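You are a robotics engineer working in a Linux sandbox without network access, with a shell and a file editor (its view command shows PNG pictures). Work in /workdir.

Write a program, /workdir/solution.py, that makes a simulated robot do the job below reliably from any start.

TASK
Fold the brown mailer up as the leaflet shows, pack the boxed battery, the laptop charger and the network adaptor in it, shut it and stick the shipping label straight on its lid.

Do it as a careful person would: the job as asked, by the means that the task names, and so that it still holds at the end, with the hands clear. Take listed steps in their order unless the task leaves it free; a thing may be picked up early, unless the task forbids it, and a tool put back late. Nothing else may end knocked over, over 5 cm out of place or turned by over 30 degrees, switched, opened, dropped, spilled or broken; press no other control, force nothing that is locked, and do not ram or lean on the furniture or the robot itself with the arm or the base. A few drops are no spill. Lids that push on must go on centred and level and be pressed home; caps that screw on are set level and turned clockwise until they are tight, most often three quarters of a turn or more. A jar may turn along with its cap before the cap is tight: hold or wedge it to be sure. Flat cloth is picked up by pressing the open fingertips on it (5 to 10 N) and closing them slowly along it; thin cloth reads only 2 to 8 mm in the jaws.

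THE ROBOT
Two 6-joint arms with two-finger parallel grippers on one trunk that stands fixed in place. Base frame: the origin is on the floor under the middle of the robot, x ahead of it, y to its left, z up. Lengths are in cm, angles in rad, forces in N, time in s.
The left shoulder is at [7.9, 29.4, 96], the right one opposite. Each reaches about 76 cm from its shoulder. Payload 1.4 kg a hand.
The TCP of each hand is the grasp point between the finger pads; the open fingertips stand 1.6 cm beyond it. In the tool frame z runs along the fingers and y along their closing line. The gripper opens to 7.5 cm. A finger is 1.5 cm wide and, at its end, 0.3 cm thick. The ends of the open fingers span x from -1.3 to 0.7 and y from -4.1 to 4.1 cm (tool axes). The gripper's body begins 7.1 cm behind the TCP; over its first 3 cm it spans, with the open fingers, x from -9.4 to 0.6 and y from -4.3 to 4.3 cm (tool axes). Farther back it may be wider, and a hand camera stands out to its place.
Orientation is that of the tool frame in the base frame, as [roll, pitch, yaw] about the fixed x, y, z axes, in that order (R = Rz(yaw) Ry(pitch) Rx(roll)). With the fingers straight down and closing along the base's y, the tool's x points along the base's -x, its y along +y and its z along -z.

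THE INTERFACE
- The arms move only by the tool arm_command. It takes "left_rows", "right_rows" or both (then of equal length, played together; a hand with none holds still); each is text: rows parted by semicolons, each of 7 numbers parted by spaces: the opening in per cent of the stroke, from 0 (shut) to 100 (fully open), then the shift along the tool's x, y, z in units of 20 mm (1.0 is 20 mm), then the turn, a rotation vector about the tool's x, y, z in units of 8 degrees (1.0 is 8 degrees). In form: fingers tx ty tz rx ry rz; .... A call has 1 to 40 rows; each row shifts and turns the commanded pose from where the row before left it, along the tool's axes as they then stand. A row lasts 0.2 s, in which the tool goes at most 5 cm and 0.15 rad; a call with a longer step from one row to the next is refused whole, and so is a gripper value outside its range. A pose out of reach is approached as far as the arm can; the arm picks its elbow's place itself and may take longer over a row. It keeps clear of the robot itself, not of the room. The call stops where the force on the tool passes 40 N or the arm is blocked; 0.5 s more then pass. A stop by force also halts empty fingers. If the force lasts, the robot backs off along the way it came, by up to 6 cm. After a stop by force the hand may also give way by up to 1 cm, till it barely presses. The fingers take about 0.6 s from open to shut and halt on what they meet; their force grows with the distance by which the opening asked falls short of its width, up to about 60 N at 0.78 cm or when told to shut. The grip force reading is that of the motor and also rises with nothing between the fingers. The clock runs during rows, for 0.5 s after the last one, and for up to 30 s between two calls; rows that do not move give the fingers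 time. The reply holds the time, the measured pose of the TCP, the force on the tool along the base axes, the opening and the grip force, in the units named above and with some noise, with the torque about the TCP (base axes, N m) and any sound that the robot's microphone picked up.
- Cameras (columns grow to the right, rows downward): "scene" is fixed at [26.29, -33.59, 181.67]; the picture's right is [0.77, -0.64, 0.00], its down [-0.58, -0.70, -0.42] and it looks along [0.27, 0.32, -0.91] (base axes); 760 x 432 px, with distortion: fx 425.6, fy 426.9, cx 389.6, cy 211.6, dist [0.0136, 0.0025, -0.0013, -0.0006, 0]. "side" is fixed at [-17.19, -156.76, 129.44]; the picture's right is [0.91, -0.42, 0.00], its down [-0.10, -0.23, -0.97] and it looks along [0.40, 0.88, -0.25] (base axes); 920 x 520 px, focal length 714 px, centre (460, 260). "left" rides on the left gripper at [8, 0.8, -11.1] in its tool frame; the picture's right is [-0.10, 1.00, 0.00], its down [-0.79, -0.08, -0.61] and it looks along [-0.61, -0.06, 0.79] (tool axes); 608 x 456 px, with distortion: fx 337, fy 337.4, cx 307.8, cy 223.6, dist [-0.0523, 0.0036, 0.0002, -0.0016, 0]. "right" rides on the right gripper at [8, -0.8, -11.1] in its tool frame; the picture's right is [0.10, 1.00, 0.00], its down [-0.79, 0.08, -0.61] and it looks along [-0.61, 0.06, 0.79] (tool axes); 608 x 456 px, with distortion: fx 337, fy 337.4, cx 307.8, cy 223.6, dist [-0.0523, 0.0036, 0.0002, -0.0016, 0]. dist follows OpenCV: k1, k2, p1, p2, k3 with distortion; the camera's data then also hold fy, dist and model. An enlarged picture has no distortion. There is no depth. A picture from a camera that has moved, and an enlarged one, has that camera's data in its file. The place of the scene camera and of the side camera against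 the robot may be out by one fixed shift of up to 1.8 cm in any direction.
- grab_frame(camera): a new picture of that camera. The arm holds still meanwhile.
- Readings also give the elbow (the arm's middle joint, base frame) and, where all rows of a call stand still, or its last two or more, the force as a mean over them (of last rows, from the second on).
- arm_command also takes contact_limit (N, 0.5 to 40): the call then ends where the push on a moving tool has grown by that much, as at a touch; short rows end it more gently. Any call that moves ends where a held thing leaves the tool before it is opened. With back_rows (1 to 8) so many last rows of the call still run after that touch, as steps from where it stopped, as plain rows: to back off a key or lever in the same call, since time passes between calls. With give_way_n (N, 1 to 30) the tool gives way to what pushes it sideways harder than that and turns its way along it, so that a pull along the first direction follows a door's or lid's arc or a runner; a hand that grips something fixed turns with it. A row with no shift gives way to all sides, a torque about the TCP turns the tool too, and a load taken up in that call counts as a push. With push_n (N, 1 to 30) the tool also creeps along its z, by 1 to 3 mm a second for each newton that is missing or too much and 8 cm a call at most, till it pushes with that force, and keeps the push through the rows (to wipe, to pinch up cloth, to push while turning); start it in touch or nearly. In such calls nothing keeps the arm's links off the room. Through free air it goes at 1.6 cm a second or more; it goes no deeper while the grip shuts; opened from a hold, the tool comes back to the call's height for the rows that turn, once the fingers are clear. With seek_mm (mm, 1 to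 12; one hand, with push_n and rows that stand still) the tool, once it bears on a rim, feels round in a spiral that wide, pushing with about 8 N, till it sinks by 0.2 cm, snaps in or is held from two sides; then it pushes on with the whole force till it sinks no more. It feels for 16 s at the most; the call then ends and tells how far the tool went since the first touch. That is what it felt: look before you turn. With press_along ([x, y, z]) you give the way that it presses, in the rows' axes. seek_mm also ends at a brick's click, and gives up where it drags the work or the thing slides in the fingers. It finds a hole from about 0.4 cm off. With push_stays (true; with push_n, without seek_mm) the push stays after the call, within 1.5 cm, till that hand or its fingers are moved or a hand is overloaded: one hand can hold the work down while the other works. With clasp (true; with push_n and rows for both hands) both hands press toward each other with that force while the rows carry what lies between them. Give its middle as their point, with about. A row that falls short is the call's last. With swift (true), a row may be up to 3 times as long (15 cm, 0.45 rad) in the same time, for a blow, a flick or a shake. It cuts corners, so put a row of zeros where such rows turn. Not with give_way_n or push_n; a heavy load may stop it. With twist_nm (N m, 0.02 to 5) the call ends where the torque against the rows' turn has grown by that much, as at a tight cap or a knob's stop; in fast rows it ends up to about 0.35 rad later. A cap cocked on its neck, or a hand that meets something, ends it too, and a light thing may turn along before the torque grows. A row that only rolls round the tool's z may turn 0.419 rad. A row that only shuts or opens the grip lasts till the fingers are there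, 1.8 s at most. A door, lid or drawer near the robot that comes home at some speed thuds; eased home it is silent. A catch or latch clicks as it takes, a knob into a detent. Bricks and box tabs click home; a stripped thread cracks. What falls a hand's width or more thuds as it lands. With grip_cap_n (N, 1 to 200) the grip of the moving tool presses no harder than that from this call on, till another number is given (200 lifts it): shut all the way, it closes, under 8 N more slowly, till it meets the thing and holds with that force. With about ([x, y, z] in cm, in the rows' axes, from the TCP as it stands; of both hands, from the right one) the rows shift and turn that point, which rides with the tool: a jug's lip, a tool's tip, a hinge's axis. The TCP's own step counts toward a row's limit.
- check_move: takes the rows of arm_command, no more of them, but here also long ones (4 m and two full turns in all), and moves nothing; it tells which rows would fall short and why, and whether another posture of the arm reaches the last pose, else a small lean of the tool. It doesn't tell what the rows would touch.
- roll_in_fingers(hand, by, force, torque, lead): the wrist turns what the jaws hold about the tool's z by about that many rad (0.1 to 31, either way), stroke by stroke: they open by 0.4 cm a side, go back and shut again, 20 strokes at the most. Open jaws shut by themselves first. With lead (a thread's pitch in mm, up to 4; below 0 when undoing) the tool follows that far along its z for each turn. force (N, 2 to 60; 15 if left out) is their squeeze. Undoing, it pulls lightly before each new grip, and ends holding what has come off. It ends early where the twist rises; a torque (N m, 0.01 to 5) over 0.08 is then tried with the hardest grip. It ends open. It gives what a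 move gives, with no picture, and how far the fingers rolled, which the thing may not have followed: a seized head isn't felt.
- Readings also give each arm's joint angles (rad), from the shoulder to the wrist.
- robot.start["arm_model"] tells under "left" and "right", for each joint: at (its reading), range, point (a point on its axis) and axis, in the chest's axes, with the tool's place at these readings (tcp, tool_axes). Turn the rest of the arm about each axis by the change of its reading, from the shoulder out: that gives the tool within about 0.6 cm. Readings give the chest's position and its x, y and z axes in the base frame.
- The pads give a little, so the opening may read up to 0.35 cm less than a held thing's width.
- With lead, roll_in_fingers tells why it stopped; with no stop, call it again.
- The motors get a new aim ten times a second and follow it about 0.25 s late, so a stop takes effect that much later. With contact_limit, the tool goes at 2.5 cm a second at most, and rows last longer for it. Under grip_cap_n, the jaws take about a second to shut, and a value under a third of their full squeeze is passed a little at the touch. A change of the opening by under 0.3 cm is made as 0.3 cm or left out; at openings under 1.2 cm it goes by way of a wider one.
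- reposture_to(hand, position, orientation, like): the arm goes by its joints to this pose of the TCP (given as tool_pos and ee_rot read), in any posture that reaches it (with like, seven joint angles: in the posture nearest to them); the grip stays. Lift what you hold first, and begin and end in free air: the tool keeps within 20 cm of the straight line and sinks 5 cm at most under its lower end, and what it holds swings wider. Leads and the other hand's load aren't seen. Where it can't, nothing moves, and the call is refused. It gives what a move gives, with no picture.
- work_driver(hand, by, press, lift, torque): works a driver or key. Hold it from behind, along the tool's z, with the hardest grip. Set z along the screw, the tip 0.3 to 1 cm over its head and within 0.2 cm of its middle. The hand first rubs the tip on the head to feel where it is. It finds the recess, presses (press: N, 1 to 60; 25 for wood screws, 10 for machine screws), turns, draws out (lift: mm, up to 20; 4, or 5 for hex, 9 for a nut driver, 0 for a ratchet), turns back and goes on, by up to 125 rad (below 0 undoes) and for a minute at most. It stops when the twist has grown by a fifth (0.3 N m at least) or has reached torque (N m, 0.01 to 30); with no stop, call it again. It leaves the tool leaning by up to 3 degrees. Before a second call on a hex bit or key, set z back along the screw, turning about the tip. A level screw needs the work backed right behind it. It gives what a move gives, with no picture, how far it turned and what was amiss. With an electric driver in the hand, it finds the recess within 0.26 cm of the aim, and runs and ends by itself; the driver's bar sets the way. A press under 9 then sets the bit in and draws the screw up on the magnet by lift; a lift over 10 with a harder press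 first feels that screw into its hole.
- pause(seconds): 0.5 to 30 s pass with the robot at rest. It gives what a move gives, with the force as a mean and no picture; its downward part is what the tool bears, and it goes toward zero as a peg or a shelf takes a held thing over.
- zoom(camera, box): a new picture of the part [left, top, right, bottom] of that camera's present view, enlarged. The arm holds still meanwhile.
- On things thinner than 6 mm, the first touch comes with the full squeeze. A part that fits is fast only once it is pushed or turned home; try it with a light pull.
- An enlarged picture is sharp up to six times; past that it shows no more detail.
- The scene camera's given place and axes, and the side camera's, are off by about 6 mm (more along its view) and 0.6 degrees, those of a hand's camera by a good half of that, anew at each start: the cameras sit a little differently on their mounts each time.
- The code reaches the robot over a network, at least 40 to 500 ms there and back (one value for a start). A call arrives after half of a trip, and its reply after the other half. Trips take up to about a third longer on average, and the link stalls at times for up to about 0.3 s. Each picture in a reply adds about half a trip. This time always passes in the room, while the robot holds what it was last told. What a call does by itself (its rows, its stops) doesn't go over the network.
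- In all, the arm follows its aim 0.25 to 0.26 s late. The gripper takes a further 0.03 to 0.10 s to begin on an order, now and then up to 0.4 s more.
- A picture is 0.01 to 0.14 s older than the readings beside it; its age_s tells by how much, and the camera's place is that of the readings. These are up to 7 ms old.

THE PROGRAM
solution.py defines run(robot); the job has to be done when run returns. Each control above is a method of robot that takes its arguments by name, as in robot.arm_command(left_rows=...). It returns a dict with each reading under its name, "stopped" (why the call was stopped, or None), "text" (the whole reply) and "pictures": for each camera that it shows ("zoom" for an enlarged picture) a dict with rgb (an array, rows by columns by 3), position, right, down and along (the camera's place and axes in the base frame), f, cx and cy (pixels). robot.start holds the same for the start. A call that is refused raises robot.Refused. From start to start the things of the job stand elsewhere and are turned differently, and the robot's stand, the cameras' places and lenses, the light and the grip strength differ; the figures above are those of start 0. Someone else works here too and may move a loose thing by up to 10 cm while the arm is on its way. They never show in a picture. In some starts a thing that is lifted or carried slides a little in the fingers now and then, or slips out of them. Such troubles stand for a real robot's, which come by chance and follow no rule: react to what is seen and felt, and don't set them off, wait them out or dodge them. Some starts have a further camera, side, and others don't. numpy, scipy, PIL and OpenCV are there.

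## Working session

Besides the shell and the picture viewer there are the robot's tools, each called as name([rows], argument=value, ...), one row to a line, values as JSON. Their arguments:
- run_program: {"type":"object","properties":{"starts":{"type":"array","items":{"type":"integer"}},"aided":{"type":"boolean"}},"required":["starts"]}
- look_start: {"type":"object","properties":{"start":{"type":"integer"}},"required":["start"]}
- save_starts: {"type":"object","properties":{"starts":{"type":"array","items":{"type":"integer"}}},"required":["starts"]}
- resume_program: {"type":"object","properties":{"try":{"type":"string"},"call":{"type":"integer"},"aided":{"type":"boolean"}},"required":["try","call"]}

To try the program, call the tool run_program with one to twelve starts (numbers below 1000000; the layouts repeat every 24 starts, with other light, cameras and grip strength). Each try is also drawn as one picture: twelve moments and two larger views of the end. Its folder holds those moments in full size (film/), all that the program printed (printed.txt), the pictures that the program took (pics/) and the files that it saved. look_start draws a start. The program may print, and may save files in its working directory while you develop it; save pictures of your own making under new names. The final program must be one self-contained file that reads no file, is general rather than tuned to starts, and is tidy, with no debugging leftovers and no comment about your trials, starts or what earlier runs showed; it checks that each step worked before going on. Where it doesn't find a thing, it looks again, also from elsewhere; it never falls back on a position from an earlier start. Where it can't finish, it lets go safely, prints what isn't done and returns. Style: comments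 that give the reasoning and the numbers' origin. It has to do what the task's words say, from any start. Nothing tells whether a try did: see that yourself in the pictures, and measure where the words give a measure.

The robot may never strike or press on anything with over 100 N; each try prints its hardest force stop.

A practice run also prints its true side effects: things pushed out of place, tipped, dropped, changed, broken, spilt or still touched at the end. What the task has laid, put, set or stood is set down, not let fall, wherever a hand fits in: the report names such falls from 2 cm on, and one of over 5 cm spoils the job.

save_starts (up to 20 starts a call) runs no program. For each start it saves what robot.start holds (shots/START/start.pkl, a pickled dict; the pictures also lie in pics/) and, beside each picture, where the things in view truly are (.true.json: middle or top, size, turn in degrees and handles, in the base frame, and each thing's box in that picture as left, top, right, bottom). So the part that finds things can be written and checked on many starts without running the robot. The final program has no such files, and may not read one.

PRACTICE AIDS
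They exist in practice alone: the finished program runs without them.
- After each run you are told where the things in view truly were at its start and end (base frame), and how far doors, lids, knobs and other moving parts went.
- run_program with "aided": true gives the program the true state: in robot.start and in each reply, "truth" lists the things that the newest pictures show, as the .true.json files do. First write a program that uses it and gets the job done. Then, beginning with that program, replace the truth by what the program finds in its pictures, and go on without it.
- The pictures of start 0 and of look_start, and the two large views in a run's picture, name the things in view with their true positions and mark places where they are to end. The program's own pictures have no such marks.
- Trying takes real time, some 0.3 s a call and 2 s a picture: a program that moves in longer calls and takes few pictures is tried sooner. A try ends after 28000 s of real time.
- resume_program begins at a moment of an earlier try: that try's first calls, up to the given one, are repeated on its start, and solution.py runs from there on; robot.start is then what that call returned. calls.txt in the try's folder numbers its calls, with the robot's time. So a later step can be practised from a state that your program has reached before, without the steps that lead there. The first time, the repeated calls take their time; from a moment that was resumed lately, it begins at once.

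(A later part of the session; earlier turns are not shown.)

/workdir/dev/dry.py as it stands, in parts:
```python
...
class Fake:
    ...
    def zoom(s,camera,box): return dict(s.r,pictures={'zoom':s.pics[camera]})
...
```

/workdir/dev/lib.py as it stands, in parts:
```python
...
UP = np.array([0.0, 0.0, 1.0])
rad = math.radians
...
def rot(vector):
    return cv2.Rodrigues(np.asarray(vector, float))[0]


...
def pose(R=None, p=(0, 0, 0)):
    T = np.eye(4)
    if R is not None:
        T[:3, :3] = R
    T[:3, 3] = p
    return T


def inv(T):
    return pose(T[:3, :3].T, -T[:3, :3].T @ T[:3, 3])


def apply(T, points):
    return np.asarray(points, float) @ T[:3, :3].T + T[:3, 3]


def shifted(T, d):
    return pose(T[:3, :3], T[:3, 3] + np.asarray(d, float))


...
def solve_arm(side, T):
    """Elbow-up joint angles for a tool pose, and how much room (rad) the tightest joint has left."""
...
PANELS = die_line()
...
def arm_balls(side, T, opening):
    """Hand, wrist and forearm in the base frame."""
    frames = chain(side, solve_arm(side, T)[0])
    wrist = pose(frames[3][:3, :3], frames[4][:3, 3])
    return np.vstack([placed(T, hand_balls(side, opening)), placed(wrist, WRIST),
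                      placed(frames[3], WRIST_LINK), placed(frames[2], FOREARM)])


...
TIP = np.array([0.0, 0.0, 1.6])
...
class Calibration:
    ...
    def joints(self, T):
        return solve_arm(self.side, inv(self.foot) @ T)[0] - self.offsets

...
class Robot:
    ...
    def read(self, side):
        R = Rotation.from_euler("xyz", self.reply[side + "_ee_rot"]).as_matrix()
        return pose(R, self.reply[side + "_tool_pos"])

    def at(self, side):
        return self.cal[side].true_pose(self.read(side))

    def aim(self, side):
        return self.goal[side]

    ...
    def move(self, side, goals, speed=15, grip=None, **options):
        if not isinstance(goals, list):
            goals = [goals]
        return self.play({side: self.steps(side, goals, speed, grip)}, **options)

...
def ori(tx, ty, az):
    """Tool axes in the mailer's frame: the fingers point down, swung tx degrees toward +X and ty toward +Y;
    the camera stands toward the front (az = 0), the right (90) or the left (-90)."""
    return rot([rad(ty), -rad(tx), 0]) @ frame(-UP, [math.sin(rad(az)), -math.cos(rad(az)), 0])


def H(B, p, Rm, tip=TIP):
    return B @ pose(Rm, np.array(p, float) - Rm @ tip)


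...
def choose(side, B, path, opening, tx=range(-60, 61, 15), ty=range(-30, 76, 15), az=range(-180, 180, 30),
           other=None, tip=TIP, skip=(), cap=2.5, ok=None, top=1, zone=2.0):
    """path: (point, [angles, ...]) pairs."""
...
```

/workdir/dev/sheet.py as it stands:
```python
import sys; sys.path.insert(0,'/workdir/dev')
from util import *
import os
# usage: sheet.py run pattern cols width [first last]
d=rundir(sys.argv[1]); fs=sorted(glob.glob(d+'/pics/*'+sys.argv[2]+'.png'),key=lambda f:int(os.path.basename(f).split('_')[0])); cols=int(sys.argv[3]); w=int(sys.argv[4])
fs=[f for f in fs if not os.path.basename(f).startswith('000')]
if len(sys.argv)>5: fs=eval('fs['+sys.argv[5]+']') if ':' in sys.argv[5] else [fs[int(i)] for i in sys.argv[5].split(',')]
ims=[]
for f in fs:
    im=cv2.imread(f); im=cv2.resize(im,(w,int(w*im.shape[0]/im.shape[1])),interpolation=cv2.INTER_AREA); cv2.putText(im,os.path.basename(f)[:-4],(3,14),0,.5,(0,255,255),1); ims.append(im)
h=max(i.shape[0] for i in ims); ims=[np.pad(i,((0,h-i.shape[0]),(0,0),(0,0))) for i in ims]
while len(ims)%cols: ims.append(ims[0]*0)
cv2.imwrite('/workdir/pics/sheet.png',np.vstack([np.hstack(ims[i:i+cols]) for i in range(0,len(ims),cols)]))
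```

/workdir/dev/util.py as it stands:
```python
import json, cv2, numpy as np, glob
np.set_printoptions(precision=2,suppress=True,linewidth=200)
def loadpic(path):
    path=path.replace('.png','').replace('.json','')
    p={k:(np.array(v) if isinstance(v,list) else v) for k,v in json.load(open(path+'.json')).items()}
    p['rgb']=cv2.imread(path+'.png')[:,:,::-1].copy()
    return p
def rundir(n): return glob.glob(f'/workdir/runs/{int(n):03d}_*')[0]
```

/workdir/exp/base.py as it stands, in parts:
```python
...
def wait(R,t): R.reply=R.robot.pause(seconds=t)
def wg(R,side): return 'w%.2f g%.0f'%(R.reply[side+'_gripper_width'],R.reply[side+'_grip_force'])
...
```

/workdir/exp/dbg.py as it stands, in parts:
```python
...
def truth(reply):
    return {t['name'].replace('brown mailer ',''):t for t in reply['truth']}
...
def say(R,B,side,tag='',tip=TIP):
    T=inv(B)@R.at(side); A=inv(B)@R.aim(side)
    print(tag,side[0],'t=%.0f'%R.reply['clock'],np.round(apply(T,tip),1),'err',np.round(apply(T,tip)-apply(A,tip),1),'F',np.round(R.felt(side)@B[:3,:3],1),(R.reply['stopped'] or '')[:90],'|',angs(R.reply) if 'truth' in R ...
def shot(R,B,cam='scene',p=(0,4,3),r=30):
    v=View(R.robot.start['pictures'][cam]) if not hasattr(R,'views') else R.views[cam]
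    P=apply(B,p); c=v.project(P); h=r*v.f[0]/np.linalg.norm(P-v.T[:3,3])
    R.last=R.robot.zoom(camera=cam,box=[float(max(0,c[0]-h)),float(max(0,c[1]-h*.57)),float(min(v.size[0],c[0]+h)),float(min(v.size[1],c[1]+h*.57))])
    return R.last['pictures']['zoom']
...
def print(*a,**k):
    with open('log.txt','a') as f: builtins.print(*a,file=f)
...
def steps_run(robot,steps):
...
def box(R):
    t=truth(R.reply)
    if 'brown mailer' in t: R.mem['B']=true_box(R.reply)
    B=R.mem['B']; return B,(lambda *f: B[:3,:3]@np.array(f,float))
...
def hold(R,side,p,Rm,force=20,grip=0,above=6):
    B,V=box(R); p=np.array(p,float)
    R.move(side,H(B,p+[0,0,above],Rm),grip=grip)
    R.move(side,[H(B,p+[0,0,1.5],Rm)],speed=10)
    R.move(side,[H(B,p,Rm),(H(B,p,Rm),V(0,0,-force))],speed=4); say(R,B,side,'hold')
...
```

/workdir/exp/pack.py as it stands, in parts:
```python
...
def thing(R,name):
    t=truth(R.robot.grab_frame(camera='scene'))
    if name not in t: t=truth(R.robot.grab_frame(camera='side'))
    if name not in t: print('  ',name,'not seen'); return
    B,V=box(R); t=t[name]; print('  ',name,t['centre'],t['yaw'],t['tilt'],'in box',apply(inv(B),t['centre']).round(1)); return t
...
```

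```bash
cd /workdir; cat > /tmp/q.py <<E
from opt import *
import json
for k in range(24):
  th={}
  for c in ('scene','side','left','right'):
    try: th.update({t['name']:t for t in json.load(open(f'/workdir/shots/{k}/pics/000_{c}.true.json'))['things']})
    except Exception as e: pass
  t=th.get('shipping label'); m=th['brown mailer']
  if not t: print(k,'none'); continue
  L=pose(rot(UP*rad(t['yaw'])),t['centre'])
  best=max((round(float(solve_arm('left',H(L,(-4.8,2,0),ori(tx,ty,az)))[1]),2),tx,ty,az) for tx in range(-80,81,10) for ty in range(-60,61,10) for az in range(-180,180,45) if math.hypot(tx,ty)<85)
  print(k,t['centre'],t['yaw'],'d left %.0f'%math.hypot(t['centre'][0]-6,t['centre'][1]-30),'d right %.0f'%math.hypot(t['centre'][0]-6,t['centre'][1]+30),best,m['centre'][:2],m['yaw'],[n for n in th if 'feeder' in n])
E
dev/py /tmp/q.py
```

```text
0 [69.7, -26.9, 81.5] -128.0 d left 85 d right 64 (-2.49, 0, 60, -180) [46.5, -0.7] -62.0 []
1 [55.2, -39.1, 81.5] -70.0 d left 85 d right 50 (-0.66, 80, 10, -180) [47.5, -4.1] -110.0 []
2 [64.8, -32.1, 81.5] -76.0 d left 86 d right 59 (-1.06, 70, 30, -180) [40.6, 6.5] -86.0 []
3 [46.8, -37.3, 81.5] -77.0 d left 79 d right 41 (0.67, 70, 40, 0) [42.4, 2.2] -100.0 []
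4 [58.4, -30.0, 81.5] -102.0 d left 80 d right 52 (-0.13, 60, 50, -135) [45.3, 2.2] -81.0 []
5 [54.9, -39.8, 81.5] -96.0 d left 85 d right 50 (-1.2, 70, 40, -135) [43.8, 1.0] -82.0 []
6 [63.5, -37.6, 81.5] -79.0 d left 89 d right 58 (-1.88, 70, 30, -180) [43.8, 8.6] -87.0 ['label feeder']
7 [67.7, -26.7, 81.5] -126.0 d left 84 d right 62 (-1.99, 10, 60, -180) [47.3, 6.5] -113.0 []
8 [52.6, -27.8, 81.5] -69.0 d left 74 d right 47 (0.92, 70, 20, -90) [31.4, 4.0] -106.0 []
9 [53.8, -37.0, 81.5] -91.0 d left 82 d right 48 (-0.42, 70, 40, -135) [45.6, 6.7] -110.0 ['label feeder']
10 [62.1, -24.1, 81.5] -93.0 d left 78 d right 56 (0.34, 60, 50, -135) [38.1, -4.1] -88.0 []
11 [43.4, -39.2, 81.5] -81.0 d left 79 d right 39 (0.66, 80, 20, -135) [40.3, -12.5] 32.0 []
12 [66.3, -35.6, 81.5] -115.0 d left 89 d right 61 (-2.89, 50, 60, -135) [52.2, 8.5] 109.0 []
13 [54.6, -45.1, 81.5] -94.0 d left 89 d right 51 (-2.22, 70, 40, -135) [37.6, -9.6] -78.0 []
14 [56.2, -30.5, 81.5] -108.0 d left 79 d right 50 (0.02, 50, 60, -135) [47.6, 2.0] -120.0 []
15 [45.5, -30.5, 81.5] -97.0 d left 72 d right 40 (0.93, 60, 40, -90) [50.8, 15.6] 54.0 []
16 [43.2, -46.2, 81.5] -65.0 d left 85 d right 41 (-0.48, 80, 20, 0) [39.0, -3.7] -78.0 []
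17 [44.6, -29.2, 81.5] -65.0 d left 71 d right 39 (1.07, 60, 20, -45) [46.3, 11.0] -131.0 ['label feeder']
18 [35.1, -38.5, 81.5] -115.0 d left 74 d right 30 (0.81, 50, 50, -90) [46.4, -21.0] -16.0 ['label feeder']
19 [59.6, -40.6, 81.5] -73.0 d left 89 d right 55 (-1.68, 80, 10, -180) [49.2, 0.9] 122.0 ['label feeder']
20 [56.0, -42.2, 81.5] -63.0 d left 88 d right 51 (-1.29, 80, -10, -180) [36.9, -7.4] -110.0 []
21 [69.8, -31.0, 81.5] -102.0 d left 88 d right 64 (-2.38, 50, 60, -135) [43.4, -4.5] -93.0 []
22 [47.5, -42.2, 81.5] -56.0 d left 83 d right 43 (-0.09, 80, 20, 0) [36.0, -4.2] -111.0 []
23 [37.4, -45.7, 81.5] -94.0 d left 82 d right 35 (-0.15, 60, 50, 45) [36.4, -7.2] -80.0 []
```

```bash
cd /workdir; cat > exp/l.py <<'E'
def lab(R,tag,B=None,cams=('side',),r=14):
    for c in cams:
        T=R.at('right'); shot(R,pose(p=apply(T,TIP)),c,(2,0,0),r)
    t=truth(R.last).get('shipping label')
    if t: print('  ',tag,t['centre'],t['yaw'],t['tilt'],t['size'],t['foot_top_z'],'' if B is None else apply(inv(B),t['centre']).round(1))
def strip(L,a,r=1.0,x=0): return H(L,(x,-1.27-r*np.cos(rad(a)),r*np.sin(rad(a))),ori(0,90-a,90))
def labpose(R):
    t=thing(R,'shipping label'); return pose(rot(UP*rad(t['yaw'])),[*t['centre'][:2],81.5])
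def take(R):
    B,V=box(R); L=R.mem['L']=labpose(R)
    T=strip(L,30); A=shifted(T,T[:3,2]*-5)
    R.move('right',joints('right',R.aim('right'),A),grip=40); R.move('right',[T],speed=4); say(R,L,'right','at')
    R.move('right',[T]*5,grip=0,grip_cap_n=200); say(R,L,'right','shut'+wg(R,'right'))
    R.move('right',[shifted(T,L[:3,:3]@(-3,-13,0))],speed=4); lab(R,'dragged',L); L=R.mem['L']=labpose(R); R.move('right',[strip(L,45)],speed=4); say(R,L,'right')
    Rm=choose('left',L,[((-5,3.5,0),[])],0,tx=range(30,71,10),ty=range(0,61,10),az=range(-180,180,30),other=arm_balls('right',strip(L,70),0),skip=PANELS,zone=2)
    T=H(L,(-5,3.5,0),Rm); R.move('left',joints('left',R.aim('left'),shifted(T,UP*8))+[T],grip=0); R.move('left',[(T,-UP*25)]); say(R,L,'left'); lab(R,'held',L)
def peel(R):
    L=R.mem['L']; T=strip(L,70); R.move('right',[T],speed=4)
    for f in (10,15,20,25,30,35):
        R.move('right',[(T,L[:3,:3]@(0,0,f))],speed=4); wait(R,1.); say(R,L,'right',f); lab(R,'pull',L)
        if apply(inv(L)@R.at('right'),TIP)[2]>3: break
def run(robot): SHOW[:]=['xx']; steps_run(robot,[tuck1,take,peel])
E
EXTRA="exp/t.py exp/l.py" POSE="42 1 -94" dev/b 66:tuck1
```

```text
resume 066_start4 call 288
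      1   File "/workdir/solution.py", line 952, in run
      1   File "/workdir/solution.py", line 582, in steps_run
      1   File "/workdir/solution.py", line 940, in take
      1   File "/workdir/solution.py", line 938, in labpose
      1 TypeError: 'NoneType' object is not subscriptable
```

resume_program(try="066_start4", call=288, aided=true)

```text
start 4: the program ran to its end; ended at 707 s after 24 calls; force stops 0; side effects: sp label feed is still touched; sp label is still touched; picture: runs/071_start4/film.png
truly, at the start (base frame, cm): brown mailer middle [45.3, 2.2, 74.1], turned -81.0 degrees; boxed battery middle [56.8, 41.1, 74.8], turned -91.0 degrees; brown mailer inside top [45.7, 2.2, 74.3], turned -81.0 degrees; laptop charger middle [33.1, 35.3, 75.1], turned 85.0 degrees; network adaptor middle [58.2, -16.3, 74.8], turned 33.0 degrees; shipping label middle [58.4, -30.0, 81.5], turned -102.0 degrees; brown mailer left front ear middle [35.1, 12.9, 74.1], turned to -0.0 degrees (shut 90.0, open 0.0); brown mailer left inner wall middle [42.0, 23.8, 74.1], turned to 0.0 degrees (shut 90.0, open 0.0); brown mailer left wall top middle [42.6, 19.9, 74.1], turned to 0.0 degrees (shut 90.0, open 0.0); brown mailer left outer wall middle [43.2, 16.0, 74.1], turned to -0.0 degrees (shut 90.0, open 0.0); brown mailer left back ear middle [51.7, 15.4, 74.1], turned to 0.0 degrees (shut 90.0, open 0.0); brown mailer front wall middle [36.8, 0.9, 74.1], turned to -0.0 degrees (shut 90.0, open 0.0); brown mailer left lid wing middle [60.1, 16.4, 74.1], turned to 0.0 degrees (shut 90.0, open 0.0); brown mailer back wall middle [53.7, 3.4, 74.1], turned to -0.0 degrees (shut 90.0, open 0.0); brown mailer right inner wall middle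 [48.5, -19.5, 74.1], turned to 0.0 degrees (shut 90.0, open 0.0); brown mailer right front ear middle [38.8, -11.1, 74.1], turned to -0.0 degrees (shut 90.0, open 0.0)
truly, at the end (base frame, cm): brown mailer middle [41.7, 1.1, 74.1], turned -95.0 degrees; shipping label middle [48.2, -26.5, 83.5], turned -113.0 degrees; label feeder middle [52.0, -28.1, 78.2], turned -113.0 degrees; brown mailer right wall top middle [40.9, -8.9, 81.4], turned to 93.8 degrees (shut 90.0, open 0.0); brown mailer right outer wall middle [40.8, -9.2, 77.8], turned to 89.6 degrees (shut 90.0, open 0.0); brown mailer right lid wing middle [41.2, -8.1, 78.6], turned to 89.2 degrees (shut 90.0, open 0.0); brown mailer right inner wall middle [40.9, -8.5, 77.8], turned to 85.6 degrees (shut 90.0, open 0.0); brown mailer back wall middle [46.5, 0.7, 77.8], turned to 91.0 degrees (shut 90.0, open 0.0); brown mailer lid middle [41.7, 1.1, 81.2], turned to 91.5 degrees (shut 90.0, open 0.0); brown mailer tuck flap middle [37.0, 1.5, 77.7], turned to 88.1 degrees (shut 90.0, open 0.0); brown mailer front wall middle [36.7, 1.5, 77.8], turned to 89.3 degrees (shut 90.0, open 0.0); brown mailer left inner wall middle [42.4, 10.7, 77.9], turned to 92.2 degrees (shut 90.0, open 0.0); brown mailer left wall top middle [42.5, 11.1, 81.5], turned to 87.2 degrees (shut 90.0, open 0.0); brown mailer left outer wall middle [42.5, 11.4, 77.8], turned to 89.6 degrees (shut 90.0, open 0.0)
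truly, parts that move: brown mailer left front ear turns from 90 (shut) to 0 (open) degrees: -0 at the start, -0 to -0 on the way, -0 at the end; brown mailer left inner wall turns from 90 (shut) to 0 (open) degrees: 0 at the start, 0 to 92.2 on the way, 92.2 at the end; brown mailer left wall top turns from 90 (shut) to 0 (open) degrees: 0 at the start, 0 to 87.2 on the way, 87.2 at the end; brown mailer left outer wall turns from 90 (shut) to 0 (open) degrees: -0 at the start, -0 to 89.6 on the way, 89.6 at the end; brown mailer left back ear turns from 90 (shut) to 0 (open) degrees: 0 at the start, 0 to 0 on the way, 0 at the end; brown mailer front wall turns from 90 (shut) to 0 (open) degrees: -0 at the start, -0 to 89.3 on the way, 89.3 at the end; brown mailer left lid wing turns from 90 (shut) to 0 (open) degrees: 0 at the start, 0 to 0 on the way, 0 at the end; brown mailer back wall turns from 90 (shut) to 0 (open) degrees: -0 at the start, -0 to 91 on the way, 91 at the end
```

```bash
cd /workdir; dev/log 200
```

```text
== take
 shipping label [58.4, -30.0, 81.5] -102.0 0 in box [29.5 19.3 7.5]
at r t=676 [0.3 -2.6 0.3] err [0.3 -0.4 -0.2] F [0. 3.3 -1.7] | None None | 
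shutw0.00 g52 r t=678 [0.3 -2.3 0.9] err [0.3 -0.2 0.4] F [-0.2 3.8 -2.9] | None None | 
 dragged [47.7, -26.2, 82.1] -113.0 0 [7.6, 7.6, 0.0] [81.5, 82.8] [-1.5 -11.3 0.6]
 shipping label [47.6, -26.2, 82.1] -113.0 0 in box [26.7 8.3 8.1]
 r t=684 [0.3 -2.3 1.1] err [0.3 -0.3 0.4] F [-0.4 3.6 -4.1] | 41.7 1.1 74.1 -95.0 0 | 
 choose left [((50, 40, 30), 0.0, 'table@0')]
!! tight left 0.03 [-0.66 1.31 0.53 0.27 0.56 -1.11]
!! hands -2.1
!! hands -1.4
 l t=693 [-5.2 3.8 0.1] err [0. 0. 0.] F [0. 0. 0.] stopped in row 10 (left hand): the arm was blocked (hand on something outside); the comman | 41.7 1.1 74.1 -95.0 0 | 
 held [47.6, -26.2, 82.4] -113.0 0 [7.6, 7.6, 0.0] [81.5, 83.3] [0. 0. 0.9]
== peel
!! hands -0.7
!! hands 1.4
10 r t=698 [0.2 -1.6 1.7] err [0.2 0. 0.8] F [-0.4 1.5 6.1] | 41.7 1.1 74.1 -95.0 0 | 
 pull [47.6, -26.2, 82.7] -113.0 0 [7.6, 7.6, 0.0] [81.5, 84.0] [0. 0. 1.2]
!! hands 1.4
15 r t=701 [0.1 -1.5 2.] err [0.1 0.1 1.] F [-0.5 2.2 9.8] | 41.7 1.1 74.1 -95.0 0 | 
 pull [47.6, -26.2, 82.7] -113.0 0 [7.6, 7.6, 0.0] [81.5, 84.0] [0. 0. 1.2]
!! hands 1.4
20 r t=704 [0. -1.4 2.3] err [0. 0.2 1.4] F [-0.4 2.7 13.] | 41.7 1.1 74.1 -95.0 0 | 
 pull [47.6, -26.2, 82.8] -113.0 0 [7.6, 7.6, 0.0] [81.5, 84.0] [0. 0. 1.3]
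!! hands 1.4
25 r t=707 [0. -0.8 3.3] err [0. 0.8 2.4] F [-0.6 2.8 14.6] | 41.7 1.1 74.1 -95.0 0 | 
 pull [48.2, -26.5, 83.5] -113.0 5 [7.6, 7.6, 0.0] [82.0, 85.0] [0. 0.7 2.]
```

```bash
cd /workdir; cat > exp/l.py <<'E'
def lab(R,tag,B=None,cams=('side',),r=14):
    for c in cams:
        T=R.at('right'); shot(R,pose(p=apply(T,TIP)),c,(2,0,0),r)
    t=truth(R.last).get('shipping label')
    if t: print('  ',tag,t['centre'],t['yaw'],t['tilt'],t['size'],t['foot_top_z'],'' if B is None else apply(inv(B),t['centre']).round(1))
def strip(L,a,r=1.0,x=0): return H(L,(x,-1.27-r*np.cos(rad(a)),r*np.sin(rad(a))),ori(0,90-a,90))
def labpose(R):
    t=thing(R,'shipping label'); return pose(rot(UP*rad(t['yaw'])),[*t['centre'][:2],81.5])
def take(R):
    B,V=box(R); L=R.mem['L']=labpose(R)
    T=strip(L,25); A=shifted(T,T[:3,2]*-5); up=lambda d: shifted(T,T[:3,1]*np.sign(T[2,1])*d)
    R.move('right',joints('right',R.aim('right'),A),grip=40); R.move('right',[T],speed=4); say(R,L,'right','at')
    R.move('right',[up(1.6)],speed=2); say(R,L,'right','lift'); lab(R,'lift',L)
    R.move('right',[(up(1.6),UP*0,20),(up(1.2),UP*1,0),(up(1.2),UP*2,0),(up(1.2),UP*3,0)],grip_cap_n=200); say(R,L,'right','shut'+wg(R,'right')); lab(R,'shut',L)
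    for d in (2,3): R.move('right',[up(d)],speed=3); say(R,L,'right',d); lab(R,'up',L)
    for x in (4,-4): R.move('right',[shifted(up(1.5),L[:3,0]*x)],speed=3); say(R,L,'right',x); lab(R,'side',L)
def run(robot): SHOW[:]=['xx']; steps_run(robot,[take])
E
EXTRA="exp/l.py" dev/b >/dev/null
```

```text
(no output)
```

run_program(starts=[4], aided=true)

```text
start 4: the program ran to its end; ended at 20 s after 15 calls; force stops 0; side effects: sp label is still touched; picture: runs/072_start4/film.png
truly, at the start (base frame, cm): brown mailer middle [45.3, 2.2, 74.1], turned -81.0 degrees; boxed battery middle [56.8, 41.1, 74.8], turned -91.0 degrees; brown mailer inside top [45.7, 2.2, 74.3], turned -81.0 degrees; laptop charger middle [33.1, 35.3, 75.1], turned 85.0 degrees; network adaptor middle [58.2, -16.3, 74.8], turned 33.0 degrees; shipping label middle [58.4, -30.0, 81.5], turned -102.0 degrees; brown mailer left front ear middle [35.1, 12.9, 74.1], turned to -0.0 degrees (shut 90.0, open 0.0); brown mailer left inner wall middle [42.0, 23.8, 74.1], turned to 0.0 degrees (shut 90.0, open 0.0); brown mailer left wall top middle [42.6, 19.9, 74.1], turned to 0.0 degrees (shut 90.0, open 0.0); brown mailer left outer wall middle [43.2, 16.0, 74.1], turned to -0.0 degrees (shut 90.0, open 0.0); brown mailer left back ear middle [51.7, 15.4, 74.1], turned to 0.0 degrees (shut 90.0, open 0.0); brown mailer front wall middle [36.8, 0.9, 74.1], turned to -0.0 degrees (shut 90.0, open 0.0); brown mailer left lid wing middle [60.1, 16.4, 74.1], turned to 0.0 degrees (shut 90.0, open 0.0); brown mailer back wall middle [53.7, 3.4, 74.1], turned to -0.0 degrees (shut 90.0, open 0.0); brown mailer right inner wall middle [48.5, -19.5, 74.1], turned to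 0.0 degrees (shut 90.0, open 0.0); brown mailer right front ear middle [38.8, -11.1, 74.1], turned to -0.0 degrees (shut 90.0, open 0.0)
truly, at the end (base frame, cm): brown mailer middle [45.3, 2.2, 74.1], turned -81.0 degrees; boxed battery middle [56.8, 41.1, 74.8], turned -91.0 degrees; brown mailer inside top [45.7, 2.2, 74.3], turned -81.0 degrees; laptop charger middle [33.1, 35.3, 75.1], turned 85.0 degrees; network adaptor middle [58.2, -16.3, 74.8], turned 33.0 degrees; shipping label middle [59.7, -26.9, 83.2], turned -107.0 degrees; label feeder middle [62.8, -31.0, 77.7], turned -101.0 degrees; brown mailer right inner wall middle [48.5, -19.5, 74.1], turned to 0.0 degrees (shut 90.0, open 0.0); brown mailer right wall top middle [48.0, -15.6, 74.1], turned to 0.0 degrees (shut 90.0, open 0.0); brown mailer right outer wall middle [47.4, -11.7, 74.1], turned to -0.0 degrees (shut 90.0, open 0.0); brown mailer right back ear middle [55.4, -8.6, 74.1], turned to 0.0 degrees (shut 90.0, open 0.0); brown mailer right lid wing middle [63.7, -7.0, 74.1], turned to 0.0 degrees (shut 90.0, open 0.0); brown mailer right front ear middle [38.8, -11.1, 74.1], turned to -0.0 degrees (shut 90.0, open 0.0); brown mailer left front ear middle [35.1, 12.9, 74.1], turned to -0.0 degrees (shut 90.0, open 0.0); brown mailer left inner wall middle [42.0, 23.8, 74.1], turned to 0.0 degrees (shut 90.0, open 0.0); brown mailer left wall top middle [42.6, 19.9, 74.1], turned to 0.0 degrees (shut 90.0, open 0.0)
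truly, parts that move: brown mailer left front ear turns from 90 (shut) to 0 (open) degrees: -0 at the start, -0 to -0 on the way, -0 at the end; brown mailer left inner wall turns from 90 (shut) to 0 (open) degrees: 0 at the start, 0 to 0 on the way, 0 at the end; brown mailer left wall top turns from 90 (shut) to 0 (open) degrees: 0 at the start, 0 to 0 on the way, 0 at the end; brown mailer left outer wall turns from 90 (shut) to 0 (open) degrees: -0 at the start, -0 to -0 on the way, -0 at the end; brown mailer left back ear turns from 90 (shut) to 0 (open) degrees: 0 at the start, 0 to 0 on the way, 0 at the end; brown mailer front wall turns from 90 (shut) to 0 (open) degrees: -0 at the start, -0 to -0 on the way, -0 at the end; brown mailer left lid wing turns from 90 (shut) to 0 (open) degrees: 0 at the start, 0 to 0 on the way, 0 at the end; brown mailer back wall turns from 90 (shut) to 0 (open) degrees: -0 at the start, -0 to -0 on the way, -0 at the end
```

```bash
cd /workdir; dev/log 200; python3 dev/sheet.py 72 zoom 3 600
```

```text
== take
 shipping label [58.4, -30.0, 81.5] -102.0 0 in box [33.9 7.9 7.5]
at r t=7 [-0. -2.3 0.6] err [-0. -0.1 0.2] F [0.3 2.7 -1.4] | 45.3 2.2 74.1 -81.0 0 | 
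lift r t=8 [0.1 -1.7 1.4] err [0.1 -0.2 -0.5] F [-0.1 -0.1 0.3] | 45.3 2.2 74.1 -81.0 0 | 
 lift [58.4, -30.0, 81.7] -102.0 0 [7.6, 7.6, 0.0] [81.5, 82.0] [0. 0. 0.2]
shutw0.03 g52 r t=11 [0.1 -2.1 0.9] err [0.1 -0.5 -0.6] F [0.2 2.3 2.4] | 45.3 2.2 74.1 -81.0 0 | 
 shut [58.4, -30.1, 82.1] -102.0 0 [7.6, 7.6, 0.0] [81.5, 82.7] [0.1 0. 0.6]
2 r t=12 [0.1 -2.1 0.8] err [0.1 -0.8 -1.4] F [0.3 1.6 0.3] | 45.3 2.2 74.1 -81.0 0 | 
 up [58.4, -30.1, 82.1] -102.0 0 [7.6, 7.6, 0.0] [81.5, 82.7] [0.1 0. 0.6]
3 r t=13 [0.1 -2.1 1.] err [0.1 -1.2 -2.2] F [0.3 1.8 1.] | 45.3 2.2 74.1 -81.0 0 | 
 up [58.4, -30.1, 82.1] -102.0 0 [7.6, 7.6, 0.0] [81.5, 82.8] [0.1 0. 0.6]
4 r t=16 [0.6 -2.1 0.8] err [-3.4 -0.5 -1.] F [4.7 3.9 -0.6] | 45.3 2.2 74.1 -81.0 0 | 
 side [58.2, -32.6, 82.2] -104.0 6 [7.6, 7.6, 0.0] [81.4, 83.0] [2.6 0.3 0.7]
-4 r t=20 [-3.8 -1.6 2.] err [0.2 -0.1 0.2] F [0.1 1.2 -0.9] | 45.3 2.2 74.1 -81.0 0 | 
 side [59.7, -26.9, 83.2] -107.0 10 [7.6, 7.6, 0.0] [82.4, 84.0] [-3.3 0.6 1.7]
```

View /workdir/pics/sheet.png

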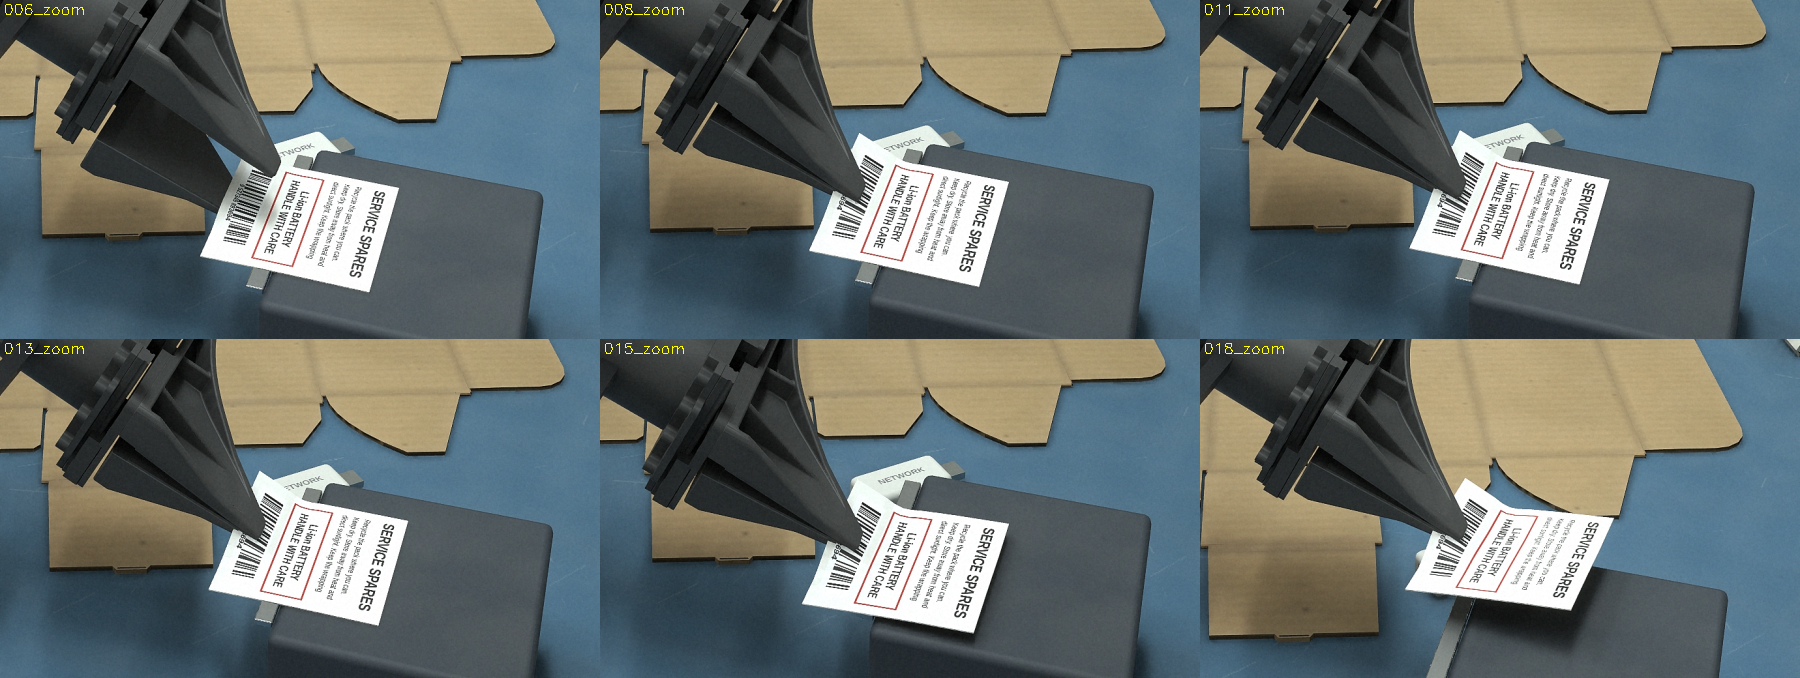

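```bash
cd /workdir; python3 - <<'E'
s=open('exp/l.py').read()
s=s[:s.index('def take')]+'''def take(R):
    B,V=box(R); L=R.mem['L']=labpose(R)
    T=strip(L,30); A=shifted(T,T[:3,2]*-5)
    R.move('right',joints('right',R.aim('right'),A),grip=40); R.move('right',[T],speed=4); say(R,L,'right','at')
    R.move('right',[T]*5,grip=0,grip_cap_n=200); say(R,L,'right','shut'+wg(R,'right'))
    R.move('right',[(T,UP*-5),(T,UP*-5),T]); say(R,L,'right','pressed')
    def free():
        t=truth(R.robot.zoom(camera='side',box=[450,380,620,500]))['shipping label']; print('    ',t['centre'],t['yaw'],t['tilt'],t['foot_top_z']); return t['foot_top_z'][0]>81.6
    C=L@pose(p=(0,-2.5,0))
    for a in (5,10,15,20,25,30):
        R.move('right',[(C@pose(rot(UP*rad(a)))@inv(C)@T,UP*4)],speed=4); say(R,L,'right',a)
        if free(): return
    for x in (2,3,4,5,6,7):
        R.move('right',[(shifted(T,L[:3,0]*x),UP*4)],speed=4); say(R,L,'right',x)
        if free(): return
def run(robot): SHOW[:]=['xx']; steps_run(robot,[take])
'''
open('exp/l.py','w').write(s)
E
EXTRA="exp/l.py" dev/b >/dev/null
```

```text
(no output)
```

run_program(starts=[4], aided=true)

```text
start 4: the program ran to its end; ended at 14 s after 11 calls; force stops 0; side effects: sp label is still touched; picture: runs/073_start4/film.png
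truly, at the start (base frame, cm): brown mailer middle [45.3, 2.2, 74.1], turned -81.0 degrees; boxed battery middle [56.8, 41.1, 74.8], turned -91.0 degrees; brown mailer inside top [45.7, 2.2, 74.3], turned -81.0 degrees; laptop charger middle [33.1, 35.3, 75.1], turned 85.0 degrees; network adaptor middle [58.2, -16.3, 74.8], turned 33.0 degrees; shipping label middle [58.4, -30.0, 81.5], turned -102.0 degrees; brown mailer left front ear middle [35.1, 12.9, 74.1], turned to -0.0 degrees (shut 90.0, open 0.0); brown mailer left inner wall middle [42.0, 23.8, 74.1], turned to 0.0 degrees (shut 90.0, open 0.0); brown mailer left wall top middle [42.6, 19.9, 74.1], turned to 0.0 degrees (shut 90.0, open 0.0); brown mailer left outer wall middle [43.2, 16.0, 74.1], turned to -0.0 degrees (shut 90.0, open 0.0); brown mailer left back ear middle [51.7, 15.4, 74.1], turned to 0.0 degrees (shut 90.0, open 0.0); brown mailer front wall middle [36.8, 0.9, 74.1], turned to -0.0 degrees (shut 90.0, open 0.0); brown mailer left lid wing middle [60.1, 16.4, 74.1], turned to 0.0 degrees (shut 90.0, open 0.0); brown mailer back wall middle [53.7, 3.4, 74.1], turned to -0.0 degrees (shut 90.0, open 0.0); brown mailer right inner wall middle [48.5, -19.5, 74.1], turned to 0.0 degrees (shut 90.0, open 0.0); brown mailer right front ear middle [38.8, -11.1, 74.1], turned to -0.0 degrees (shut 90.0, open 0.0)
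truly, at the end (base frame, cm): brown mailer middle [45.3, 2.2, 74.1], turned -81.0 degrees; boxed battery middle [56.8, 41.1, 74.8], turned -91.0 degrees; brown mailer inside top [45.7, 2.2, 74.3], turned -81.0 degrees; laptop charger middle [33.1, 35.3, 75.1], turned 85.0 degrees; network adaptor middle [58.2, -16.3, 74.8], turned 33.0 degrees; shipping label middle [60.3, -29.8, 84.0], turned -94.0 degrees; label feeder middle [62.8, -30.9, 77.7], turned -102.0 degrees; brown mailer right inner wall middle [48.5, -19.5, 74.1], turned to 0.0 degrees (shut 90.0, open 0.0); brown mailer right wall top middle [48.0, -15.6, 74.1], turned to 0.0 degrees (shut 90.0, open 0.0); brown mailer right outer wall middle [47.4, -11.7, 74.1], turned to -0.0 degrees (shut 90.0, open 0.0); brown mailer right back ear middle [55.4, -8.6, 74.1], turned to 0.0 degrees (shut 90.0, open 0.0); brown mailer right lid wing middle [63.7, -7.0, 74.1], turned to 0.0 degrees (shut 90.0, open 0.0); brown mailer left front ear middle [35.1, 12.9, 74.1], turned to -0.0 degrees (shut 90.0, open 0.0); brown mailer left inner wall middle [42.0, 23.8, 74.1], turned to 0.0 degrees (shut 90.0, open 0.0); brown mailer left wall top middle [42.6, 19.9, 74.1], turned to 0.0 degrees (shut 90.0, open 0.0); brown mailer left outer wall middle [43.2, 16.0, 74.1], turned to -0.0 degrees (shut 90.0, open 0.0)
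truly, parts that move: brown mailer left front ear turns from 90 (shut) to 0 (open) degrees: -0 at the start, -0 to -0 on the way, -0 at the end; brown mailer left inner wall turns from 90 (shut) to 0 (open) degrees: 0 at the start, 0 to 0 on the way, 0 at the end; brown mailer left wall top turns from 90 (shut) to 0 (open) degrees: 0 at the start, 0 to 0 on the way, 0 at the end; brown mailer left outer wall turns from 90 (shut) to 0 (open) degrees: -0 at the start, -0 to -0 on the way, -0 at the end; brown mailer left back ear turns from 90 (shut) to 0 (open) degrees: 0 at the start, 0 to 0 on the way, 0 at the end; brown mailer front wall turns from 90 (shut) to 0 (open) degrees: -0 at the start, -0 to -0 on the way, -0 at the end; brown mailer left lid wing turns from 90 (shut) to 0 (open) degrees: 0 at the start, 0 to 0 on the way, 0 at the end; brown mailer back wall turns from 90 (shut) to 0 (open) degrees: -0 at the start, -0 to -0 on the way, -0 at the end
```

```bash
cd /workdir; dev/log 110
```

```text
== take
 shipping label [58.4, -30.0, 81.5] -102.0 0 in box [33.9 7.9 7.5]
at r t=7 [-0. -2.4 0.5] err [-0. -0.3 0.] F [0.3 3.5 -1.7] | 45.3 2.2 74.1 -81.0 0 | 
shutw0.03 g48 r t=9 [-0.1 -2.4 1.] err [-0.1 -0.3 0.5] F [0.3 7. -4.3] | 45.3 2.2 74.1 -81.0 0 | 
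pressed r t=10 [-0. -2.5 1.] err [-0. -0.3 0.5] F [0.3 7.2 -4.4] | 45.3 2.2 74.1 -81.0 0 | 
5 r t=11 [-0.1 -2.4 1.2] err [-0.1 -0.2 0.7] F [-0.2 8.2 -1.2] | 45.3 2.2 74.1 -81.0 0 | 
 [58.4, -30.1, 82.2] -102.0 0 [81.5, 82.8]
10 r t=13 [-0.2 -2.3 1.2] err [-0.1 -0.1 0.7] F [-0.5 7.8 -0.9] | 45.3 2.2 74.1 -81.0 0 | 
 [59.0, -30.2, 82.6] -100.0 13 [81.5, 83.7]
15 r t=14 [-0.6 -0.5 4.] err [-0.5 1.6 3.5] F [-0.2 0.9 -0.1] | 45.3 2.2 74.1 -81.0 0 | 
 [60.4, -29.8, 84.1] -94.0 24 [82.3, 85.8]
```

```bash
cd /workdir; cat shots/*/pics/*.true.json | grep -o '"name": "[^"]*"' | sort | uniq -c | sort -rn | head -40; python3 -c "
import json;d=json.load(open('shots/0/pics/000_scene.true.json'));print([k for k in d]);print({k:v for k,v in d.items() if k!='things'})"
python3 - <<'E'
s=open('exp/l.py').read()
s=s[:s.index('def take')]+'''def take(R):
    B,V=box(R); L=R.mem['L']=labpose(R)
    T=strip(L,35); A=shifted(T,T[:3,2]*-5)
    R.move('right',joints('right',R.aim('right'),A),grip=40); R.move('right',[T],speed=4); say(R,L,'right','at')
    R.move('right',[T]*5,grip=0,grip_cap_n=200); say(R,L,'right','shut'+wg(R,'right')); R.mem['G']=inv(L)@R.at('right')
    C=L@pose(p=(0,-2.5,0)); R.move('right',[(C@pose(rot(UP*rad(a)))@inv(C)@T,UP*4) for a in (5,10,15,15)],speed=4); say(R,L,'right')
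    R.move('right',[shifted(T,L[:3,:3]@(0,-2,7))],speed=6); lab(R,'free',L)
def view(R,tag):
    B,V=box(R); shot(R,B,'side',(1,0,8),13); t=truth(R.last).get('shipping label')
    if t: print('  ',tag,apply(inv(B),t['centre']).round(1),t['yaw'],t['tilt'],np.array(t['foot_top_z'])-74)
def stick(R):
    B,V=box(R); G=B@pose(p=(1.5,0,7.6)); T=G@R.mem['G']; R.mem['T']=T
    R.move('right',joints('right',R.aim('right'),shifted(T,UP*7)),speed=10); say(R,B,'right',7); view(R,7)
    for h in (3,2,1,0): R.move('right',[shifted(T,UP*h)],speed=3); say(R,B,'right',h); view(R,h)
def press(R):
    B,V=box(R); T=R.mem['T']
    Rm=choose('left',B,[((1.5,2.4,7.6),[])],0,tx=range(0,61,10),ty=range(0,41,10),az=range(-180,180,30),other=arm_balls('right',T,40),skip=PANELS,zone=2); R.mem['Rm']=Rm
    hold(R,'left',(1.5,1.8,7.6),Rm,8,above=4); view(R,'held')
    R.move('right',[T]*3,grip=15); say(R,B,'right','open'); view(R,'open')
    for d in (1,2,4,6): R.move('right',[shifted(T,V(0,-d,.3*d))],speed=3); say(R,B,'right',d); view(R,d)
def run(robot): SHOW[:]=['lid']; steps_run(robot,[tuck1,take,stick,press])
'''
open('exp/l.py','w').write(s)
E
EXTRA="exp/t.py exp/l.py" POSE="42 1 -94" dev/b 66:tuck1 >/dev/null
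```

```text
     96 "name": "shipping label"
     96 "name": "network adaptor"
     96 "name": "laptop charger"
     96 "name": "brown mailer"
     96 "name": "brown mailer inside"
     96 "name": "boxed battery"
     80 "name": "brown mailer left front ear"
     80 "name": "brown mailer front wall"
     72 "name": "brown mailer left wall top"
     72 "name": "brown mailer left outer wall"
     72 "name": "brown mailer left inner wall"
     68 "name": "brown mailer right inner wall"
     68 "name": "brown mailer right front ear"
     64 "name": "brown mailer right outer wall"
     60 "name": "brown mailer right wall top"
     60 "name": "brown mailer back wall"
     44 "name": "brown mailer right back ear"
     44 "name": "brown mailer left back ear"
     40 "name": "brown mailer lid"
     36 "name": "brown mailer left lid wing"
     24 "name": "brown mailer tuck flap"
     24 "name": "brown mailer right lid wing"
     20 "name": "label feeder"
['time_s', 'things']
{'time_s': 0.0}
```

resume_program(try="066_start4", call=288, aided=true)

```text
start 4: the program ran to its end; ended at 709 s after 31 calls; force stops 0; side effects: sp box left side is still touched; sp box left roll is still touched; picture: runs/074_start4/film.png
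truly, at the start (base frame, cm): brown mailer middle [45.3, 2.2, 74.1], turned -81.0 degrees; boxed battery middle [56.8, 41.1, 74.8], turned -91.0 degrees; brown mailer inside top [45.7, 2.2, 74.3], turned -81.0 degrees; laptop charger middle [33.1, 35.3, 75.1], turned 85.0 degrees; network adaptor middle [58.2, -16.3, 74.8], turned 33.0 degrees; shipping label middle [58.4, -30.0, 81.5], turned -102.0 degrees; brown mailer left front ear middle [35.1, 12.9, 74.1], turned to -0.0 degrees (shut 90.0, open 0.0); brown mailer left inner wall middle [42.0, 23.8, 74.1], turned to 0.0 degrees (shut 90.0, open 0.0); brown mailer left wall top middle [42.6, 19.9, 74.1], turned to 0.0 degrees (shut 90.0, open 0.0); brown mailer left outer wall middle [43.2, 16.0, 74.1], turned to -0.0 degrees (shut 90.0, open 0.0); brown mailer left back ear middle [51.7, 15.4, 74.1], turned to 0.0 degrees (shut 90.0, open 0.0); brown mailer front wall middle [36.8, 0.9, 74.1], turned to -0.0 degrees (shut 90.0, open 0.0); brown mailer left lid wing middle [60.1, 16.4, 74.1], turned to 0.0 degrees (shut 90.0, open 0.0); brown mailer back wall middle [53.7, 3.4, 74.1], turned to -0.0 degrees (shut 90.0, open 0.0); brown mailer right inner wall middle [48.5, -19.5, 74.1], turned to 0.0 degrees (shut 90.0, open 0.0); brown mailer right front ear middle [38.8, -11.1, 74.1], turned to -0.0 degrees (shut 90.0, open 0.0)
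truly, at the end (base frame, cm): brown mailer middle [37.7, 3.6, 74.1], turned -114.0 degrees; boxed battery middle [37.9, 2.8, 75.1], turned 66.0 degrees; shipping label middle [38.0, -9.4, 81.9], turned -128.0 degrees; brown mailer lid middle [37.7, 3.6, 81.4], turned to 89.2 degrees (shut 90.0, open 0.0); brown mailer tuck flap middle [33.4, 5.5, 78.1], turned to 90.5 degrees (shut 90.0, open 0.0); brown mailer front wall middle [33.2, 5.6, 77.8], turned to 89.3 degrees (shut 90.0, open 0.0); brown mailer right wall top middle [33.6, -5.5, 81.4], turned to 93.6 degrees (shut 90.0, open 0.0); brown mailer right lid wing middle [34.0, -4.9, 78.8], turned to 89.1 degrees (shut 90.0, open 0.0); brown mailer back wall middle [42.1, 1.6, 77.8], turned to 91.0 degrees (shut 90.0, open 0.0); brown mailer right front ear middle [31.0, -4.4, 77.7], turned to 89.5 degrees (shut 90.0, open 0.0); brown mailer right inner wall middle [33.7, -5.2, 77.8], turned to 86.0 degrees (shut 90.0, open 0.0); brown mailer right outer wall middle [33.4, -5.8, 77.8], turned to 89.9 degrees (shut 90.0, open 0.0); brown mailer left wall top middle [41.8, 12.6, 81.5], turned to 87.0 degrees (shut 90.0, open 0.0); brown mailer left lid wing middle [41.6, 11.9, 78.8], turned to 89.3 degrees (shut 90.0, open 0.0); brown mailer left inner wall middle [41.6, 12.3, 77.9], turned to 92.4 degrees (shut 90.0, open 0.0); brown mailer left back ear middle [44.2, 11.6, 77.6], turned to 90.0 degrees (shut 90.0, open 0.0)
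truly, parts that move: brown mailer left front ear turns from 90 (shut) to 0 (open) degrees: -0 at the start, -0 to -0 on the way, -0 at the end; brown mailer left inner wall turns from 90 (shut) to 0 (open) degrees: 0 at the start, 0 to 92.4 on the way, 92.4 at the end; brown mailer left wall top turns from 90 (shut) to 0 (open) degrees: 0 at the start, 0 to 87.2 on the way, 87 at the end; brown mailer left outer wall turns from 90 (shut) to 0 (open) degrees: -0 at the start, -0 to 90.3 on the way, 90.3 at the end; brown mailer left back ear turns from 90 (shut) to 0 (open) degrees: 0 at the start, 0 to 90 on the way, 90 at the end; brown mailer front wall turns from 90 (shut) to 0 (open) degrees: -0 at the start, -0 to 89.3 on the way, 89.3 at the end; brown mailer left lid wing turns from 90 (shut) to 0 (open) degrees: 0 at the start, 0 to 89.3 on the way, 89.3 at the end; brown mailer back wall turns from 90 (shut) to 0 (open) degrees: -0 at the start, -0 to 91 on the way, 91 at the end
```

```bash
cd /workdir; dev/log 140; python3 dev/sheet.py 74 zoom 4 480
```

```text
== take
 shipping label [58.4, -30.0, 81.5] -102.0 0 in box [29.5 19.3 7.5]
at r t=676 [0.3 -2.4 0.4] err [0.3 -0.4 -0.1] F [-0.1 2.4 -1.4] | None None | llw~89 l=92 rlw=89
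shutw0.00 g52 r t=678 [0.3 -2.2 1.] err [0.3 -0.1 0.4] F [-0.2 3.3 -2.6] | None None | llw~89 l=92 rlw=89
 r t=680 [0.1 -2.1 1.1] err [0.2 0. 0.5] F [-1.1 4.9 0.3] | None None | llw~89 l=92 rlw=89
 free [54.0, -29.3, 82.5] -108.0 1 [7.6, 7.6, 0.0] [81.5, 83.5] [0.2 -4.4 1.]
== stick
7 r t=687 [5.7 -3.1 10.5] err [3.8 -0.8 -5.] F [-5.4 -5.6 13.] | 37.8 3.7 74.1 -114.0 0 | llw~89 l=91 rlw=89
 7 [8.4 6.2 9.6] -126.0 25 [7.8 11.4]
3 r t=689 [5.5 -3.1 10.2] err [3.6 -0.8 -1.4] F [-6. 3.8 1.] | 37.8 3.7 74.1 -114.0 0 | llw~89 l=91 rlw=89
 3 [8.1 6.1 9.4] -126.0 26 [7.7 11.2]
2 r t=690 [5.4 -3. 10.1] err [3.5 -0.8 -0.5] F [-6.2 5.7 -1.8] | 37.8 3.7 74.1 -114.0 0 | llw~89 l=91 rlw=89
 2 [8. 6.2 9.4] -126.0 27 [7.7 11.2]
1 r t=691 [5.2 -3. 10.] err [3.4 -0.8 0.4] F [-6.2 7.7 -4.5] | 37.8 3.7 74.1 -114.0 0 | llw~89 l=91 rlw=89
 1 [7.9 6.1 9.5] -126.0 28 [7.6 11.3]
0 r t=693 [5.2 -2.8 9.9] err [3.4 -0.6 1.3] F [-6.5 9. -6.6] | 37.8 3.7 74.1 -114.0 0 | llw~89 l=91 rlw=89
 0 [7.8 6.2 9.5] -126.0 29 [7.6 11.4]
== press
 choose left [((60, 0, 120), 0.4, 'other@0')]
!! hands 1.0
!! hands 0.3
!! hands 0.4
hold l t=701 [0.3 2.9 11.7] err [-1.2 1.1 4.1] F [10.3 6.1 -16.2] | 37.7 3.6 74.1 -114.0 0 | llw~89 l=91 rlw=89
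 held [7.6 6.2 9.5] -127.0 28 [7.6 11.3]
!! hands 0.7
open r t=703 [4.2 3.2 9.1] err [0.9 0.1 0.5] F [-2.3 2.2 -2.2] | 37.7 3.6 74.1 -114.0 0 | llw~89 l=89 rlw=89
 open [11.8 5.6 7.9] -128.0 2 [7.7 8.]
!! hands 0.9
1 r t=704 [3.4 2.1 8.7] err [0.2 -0. -0.2] F [-0.4 0.1 0.2] | 37.7 3.6 74.1 -114.0 0 | llw=89 l=89 rlw=89
 1 [11.8 5.6 7.9] -128.0 2 [7.7 8.]
!! hands 1.4
2 r t=706 [3.5 1. 8.6] err [0.2 -0.1 -0.5] F [-0.1 -0.3 0.9] | 37.7 3.6 74.1 -114.0 0 | llw=89 l=89 rlw=89
 2 [11.8 5.6 7.9] -128.0 2 [7.7 8.]
4 r t=707 [3.6 -1. 9.] err [0.4 -0.1 -0.8] F [0.3 -1.1 1.7] | 37.7 3.6 74.1 -114.0 0 | llw=89 l=89 rlw=89
 4 [11.8 5.6 7.9] -128.0 2 [7.7 8.]
6 r t=709 [3.6 -3. 9.7] err [0.3 -0.1 -0.6] F [-0.1 -0.4 1.2] | 37.7 3.6 74.1 -114.0 0 | llw=89 l=89 rlw=89
 6 [11.8 5.6 7.9] -128.0 2 [7.7 8.]
```

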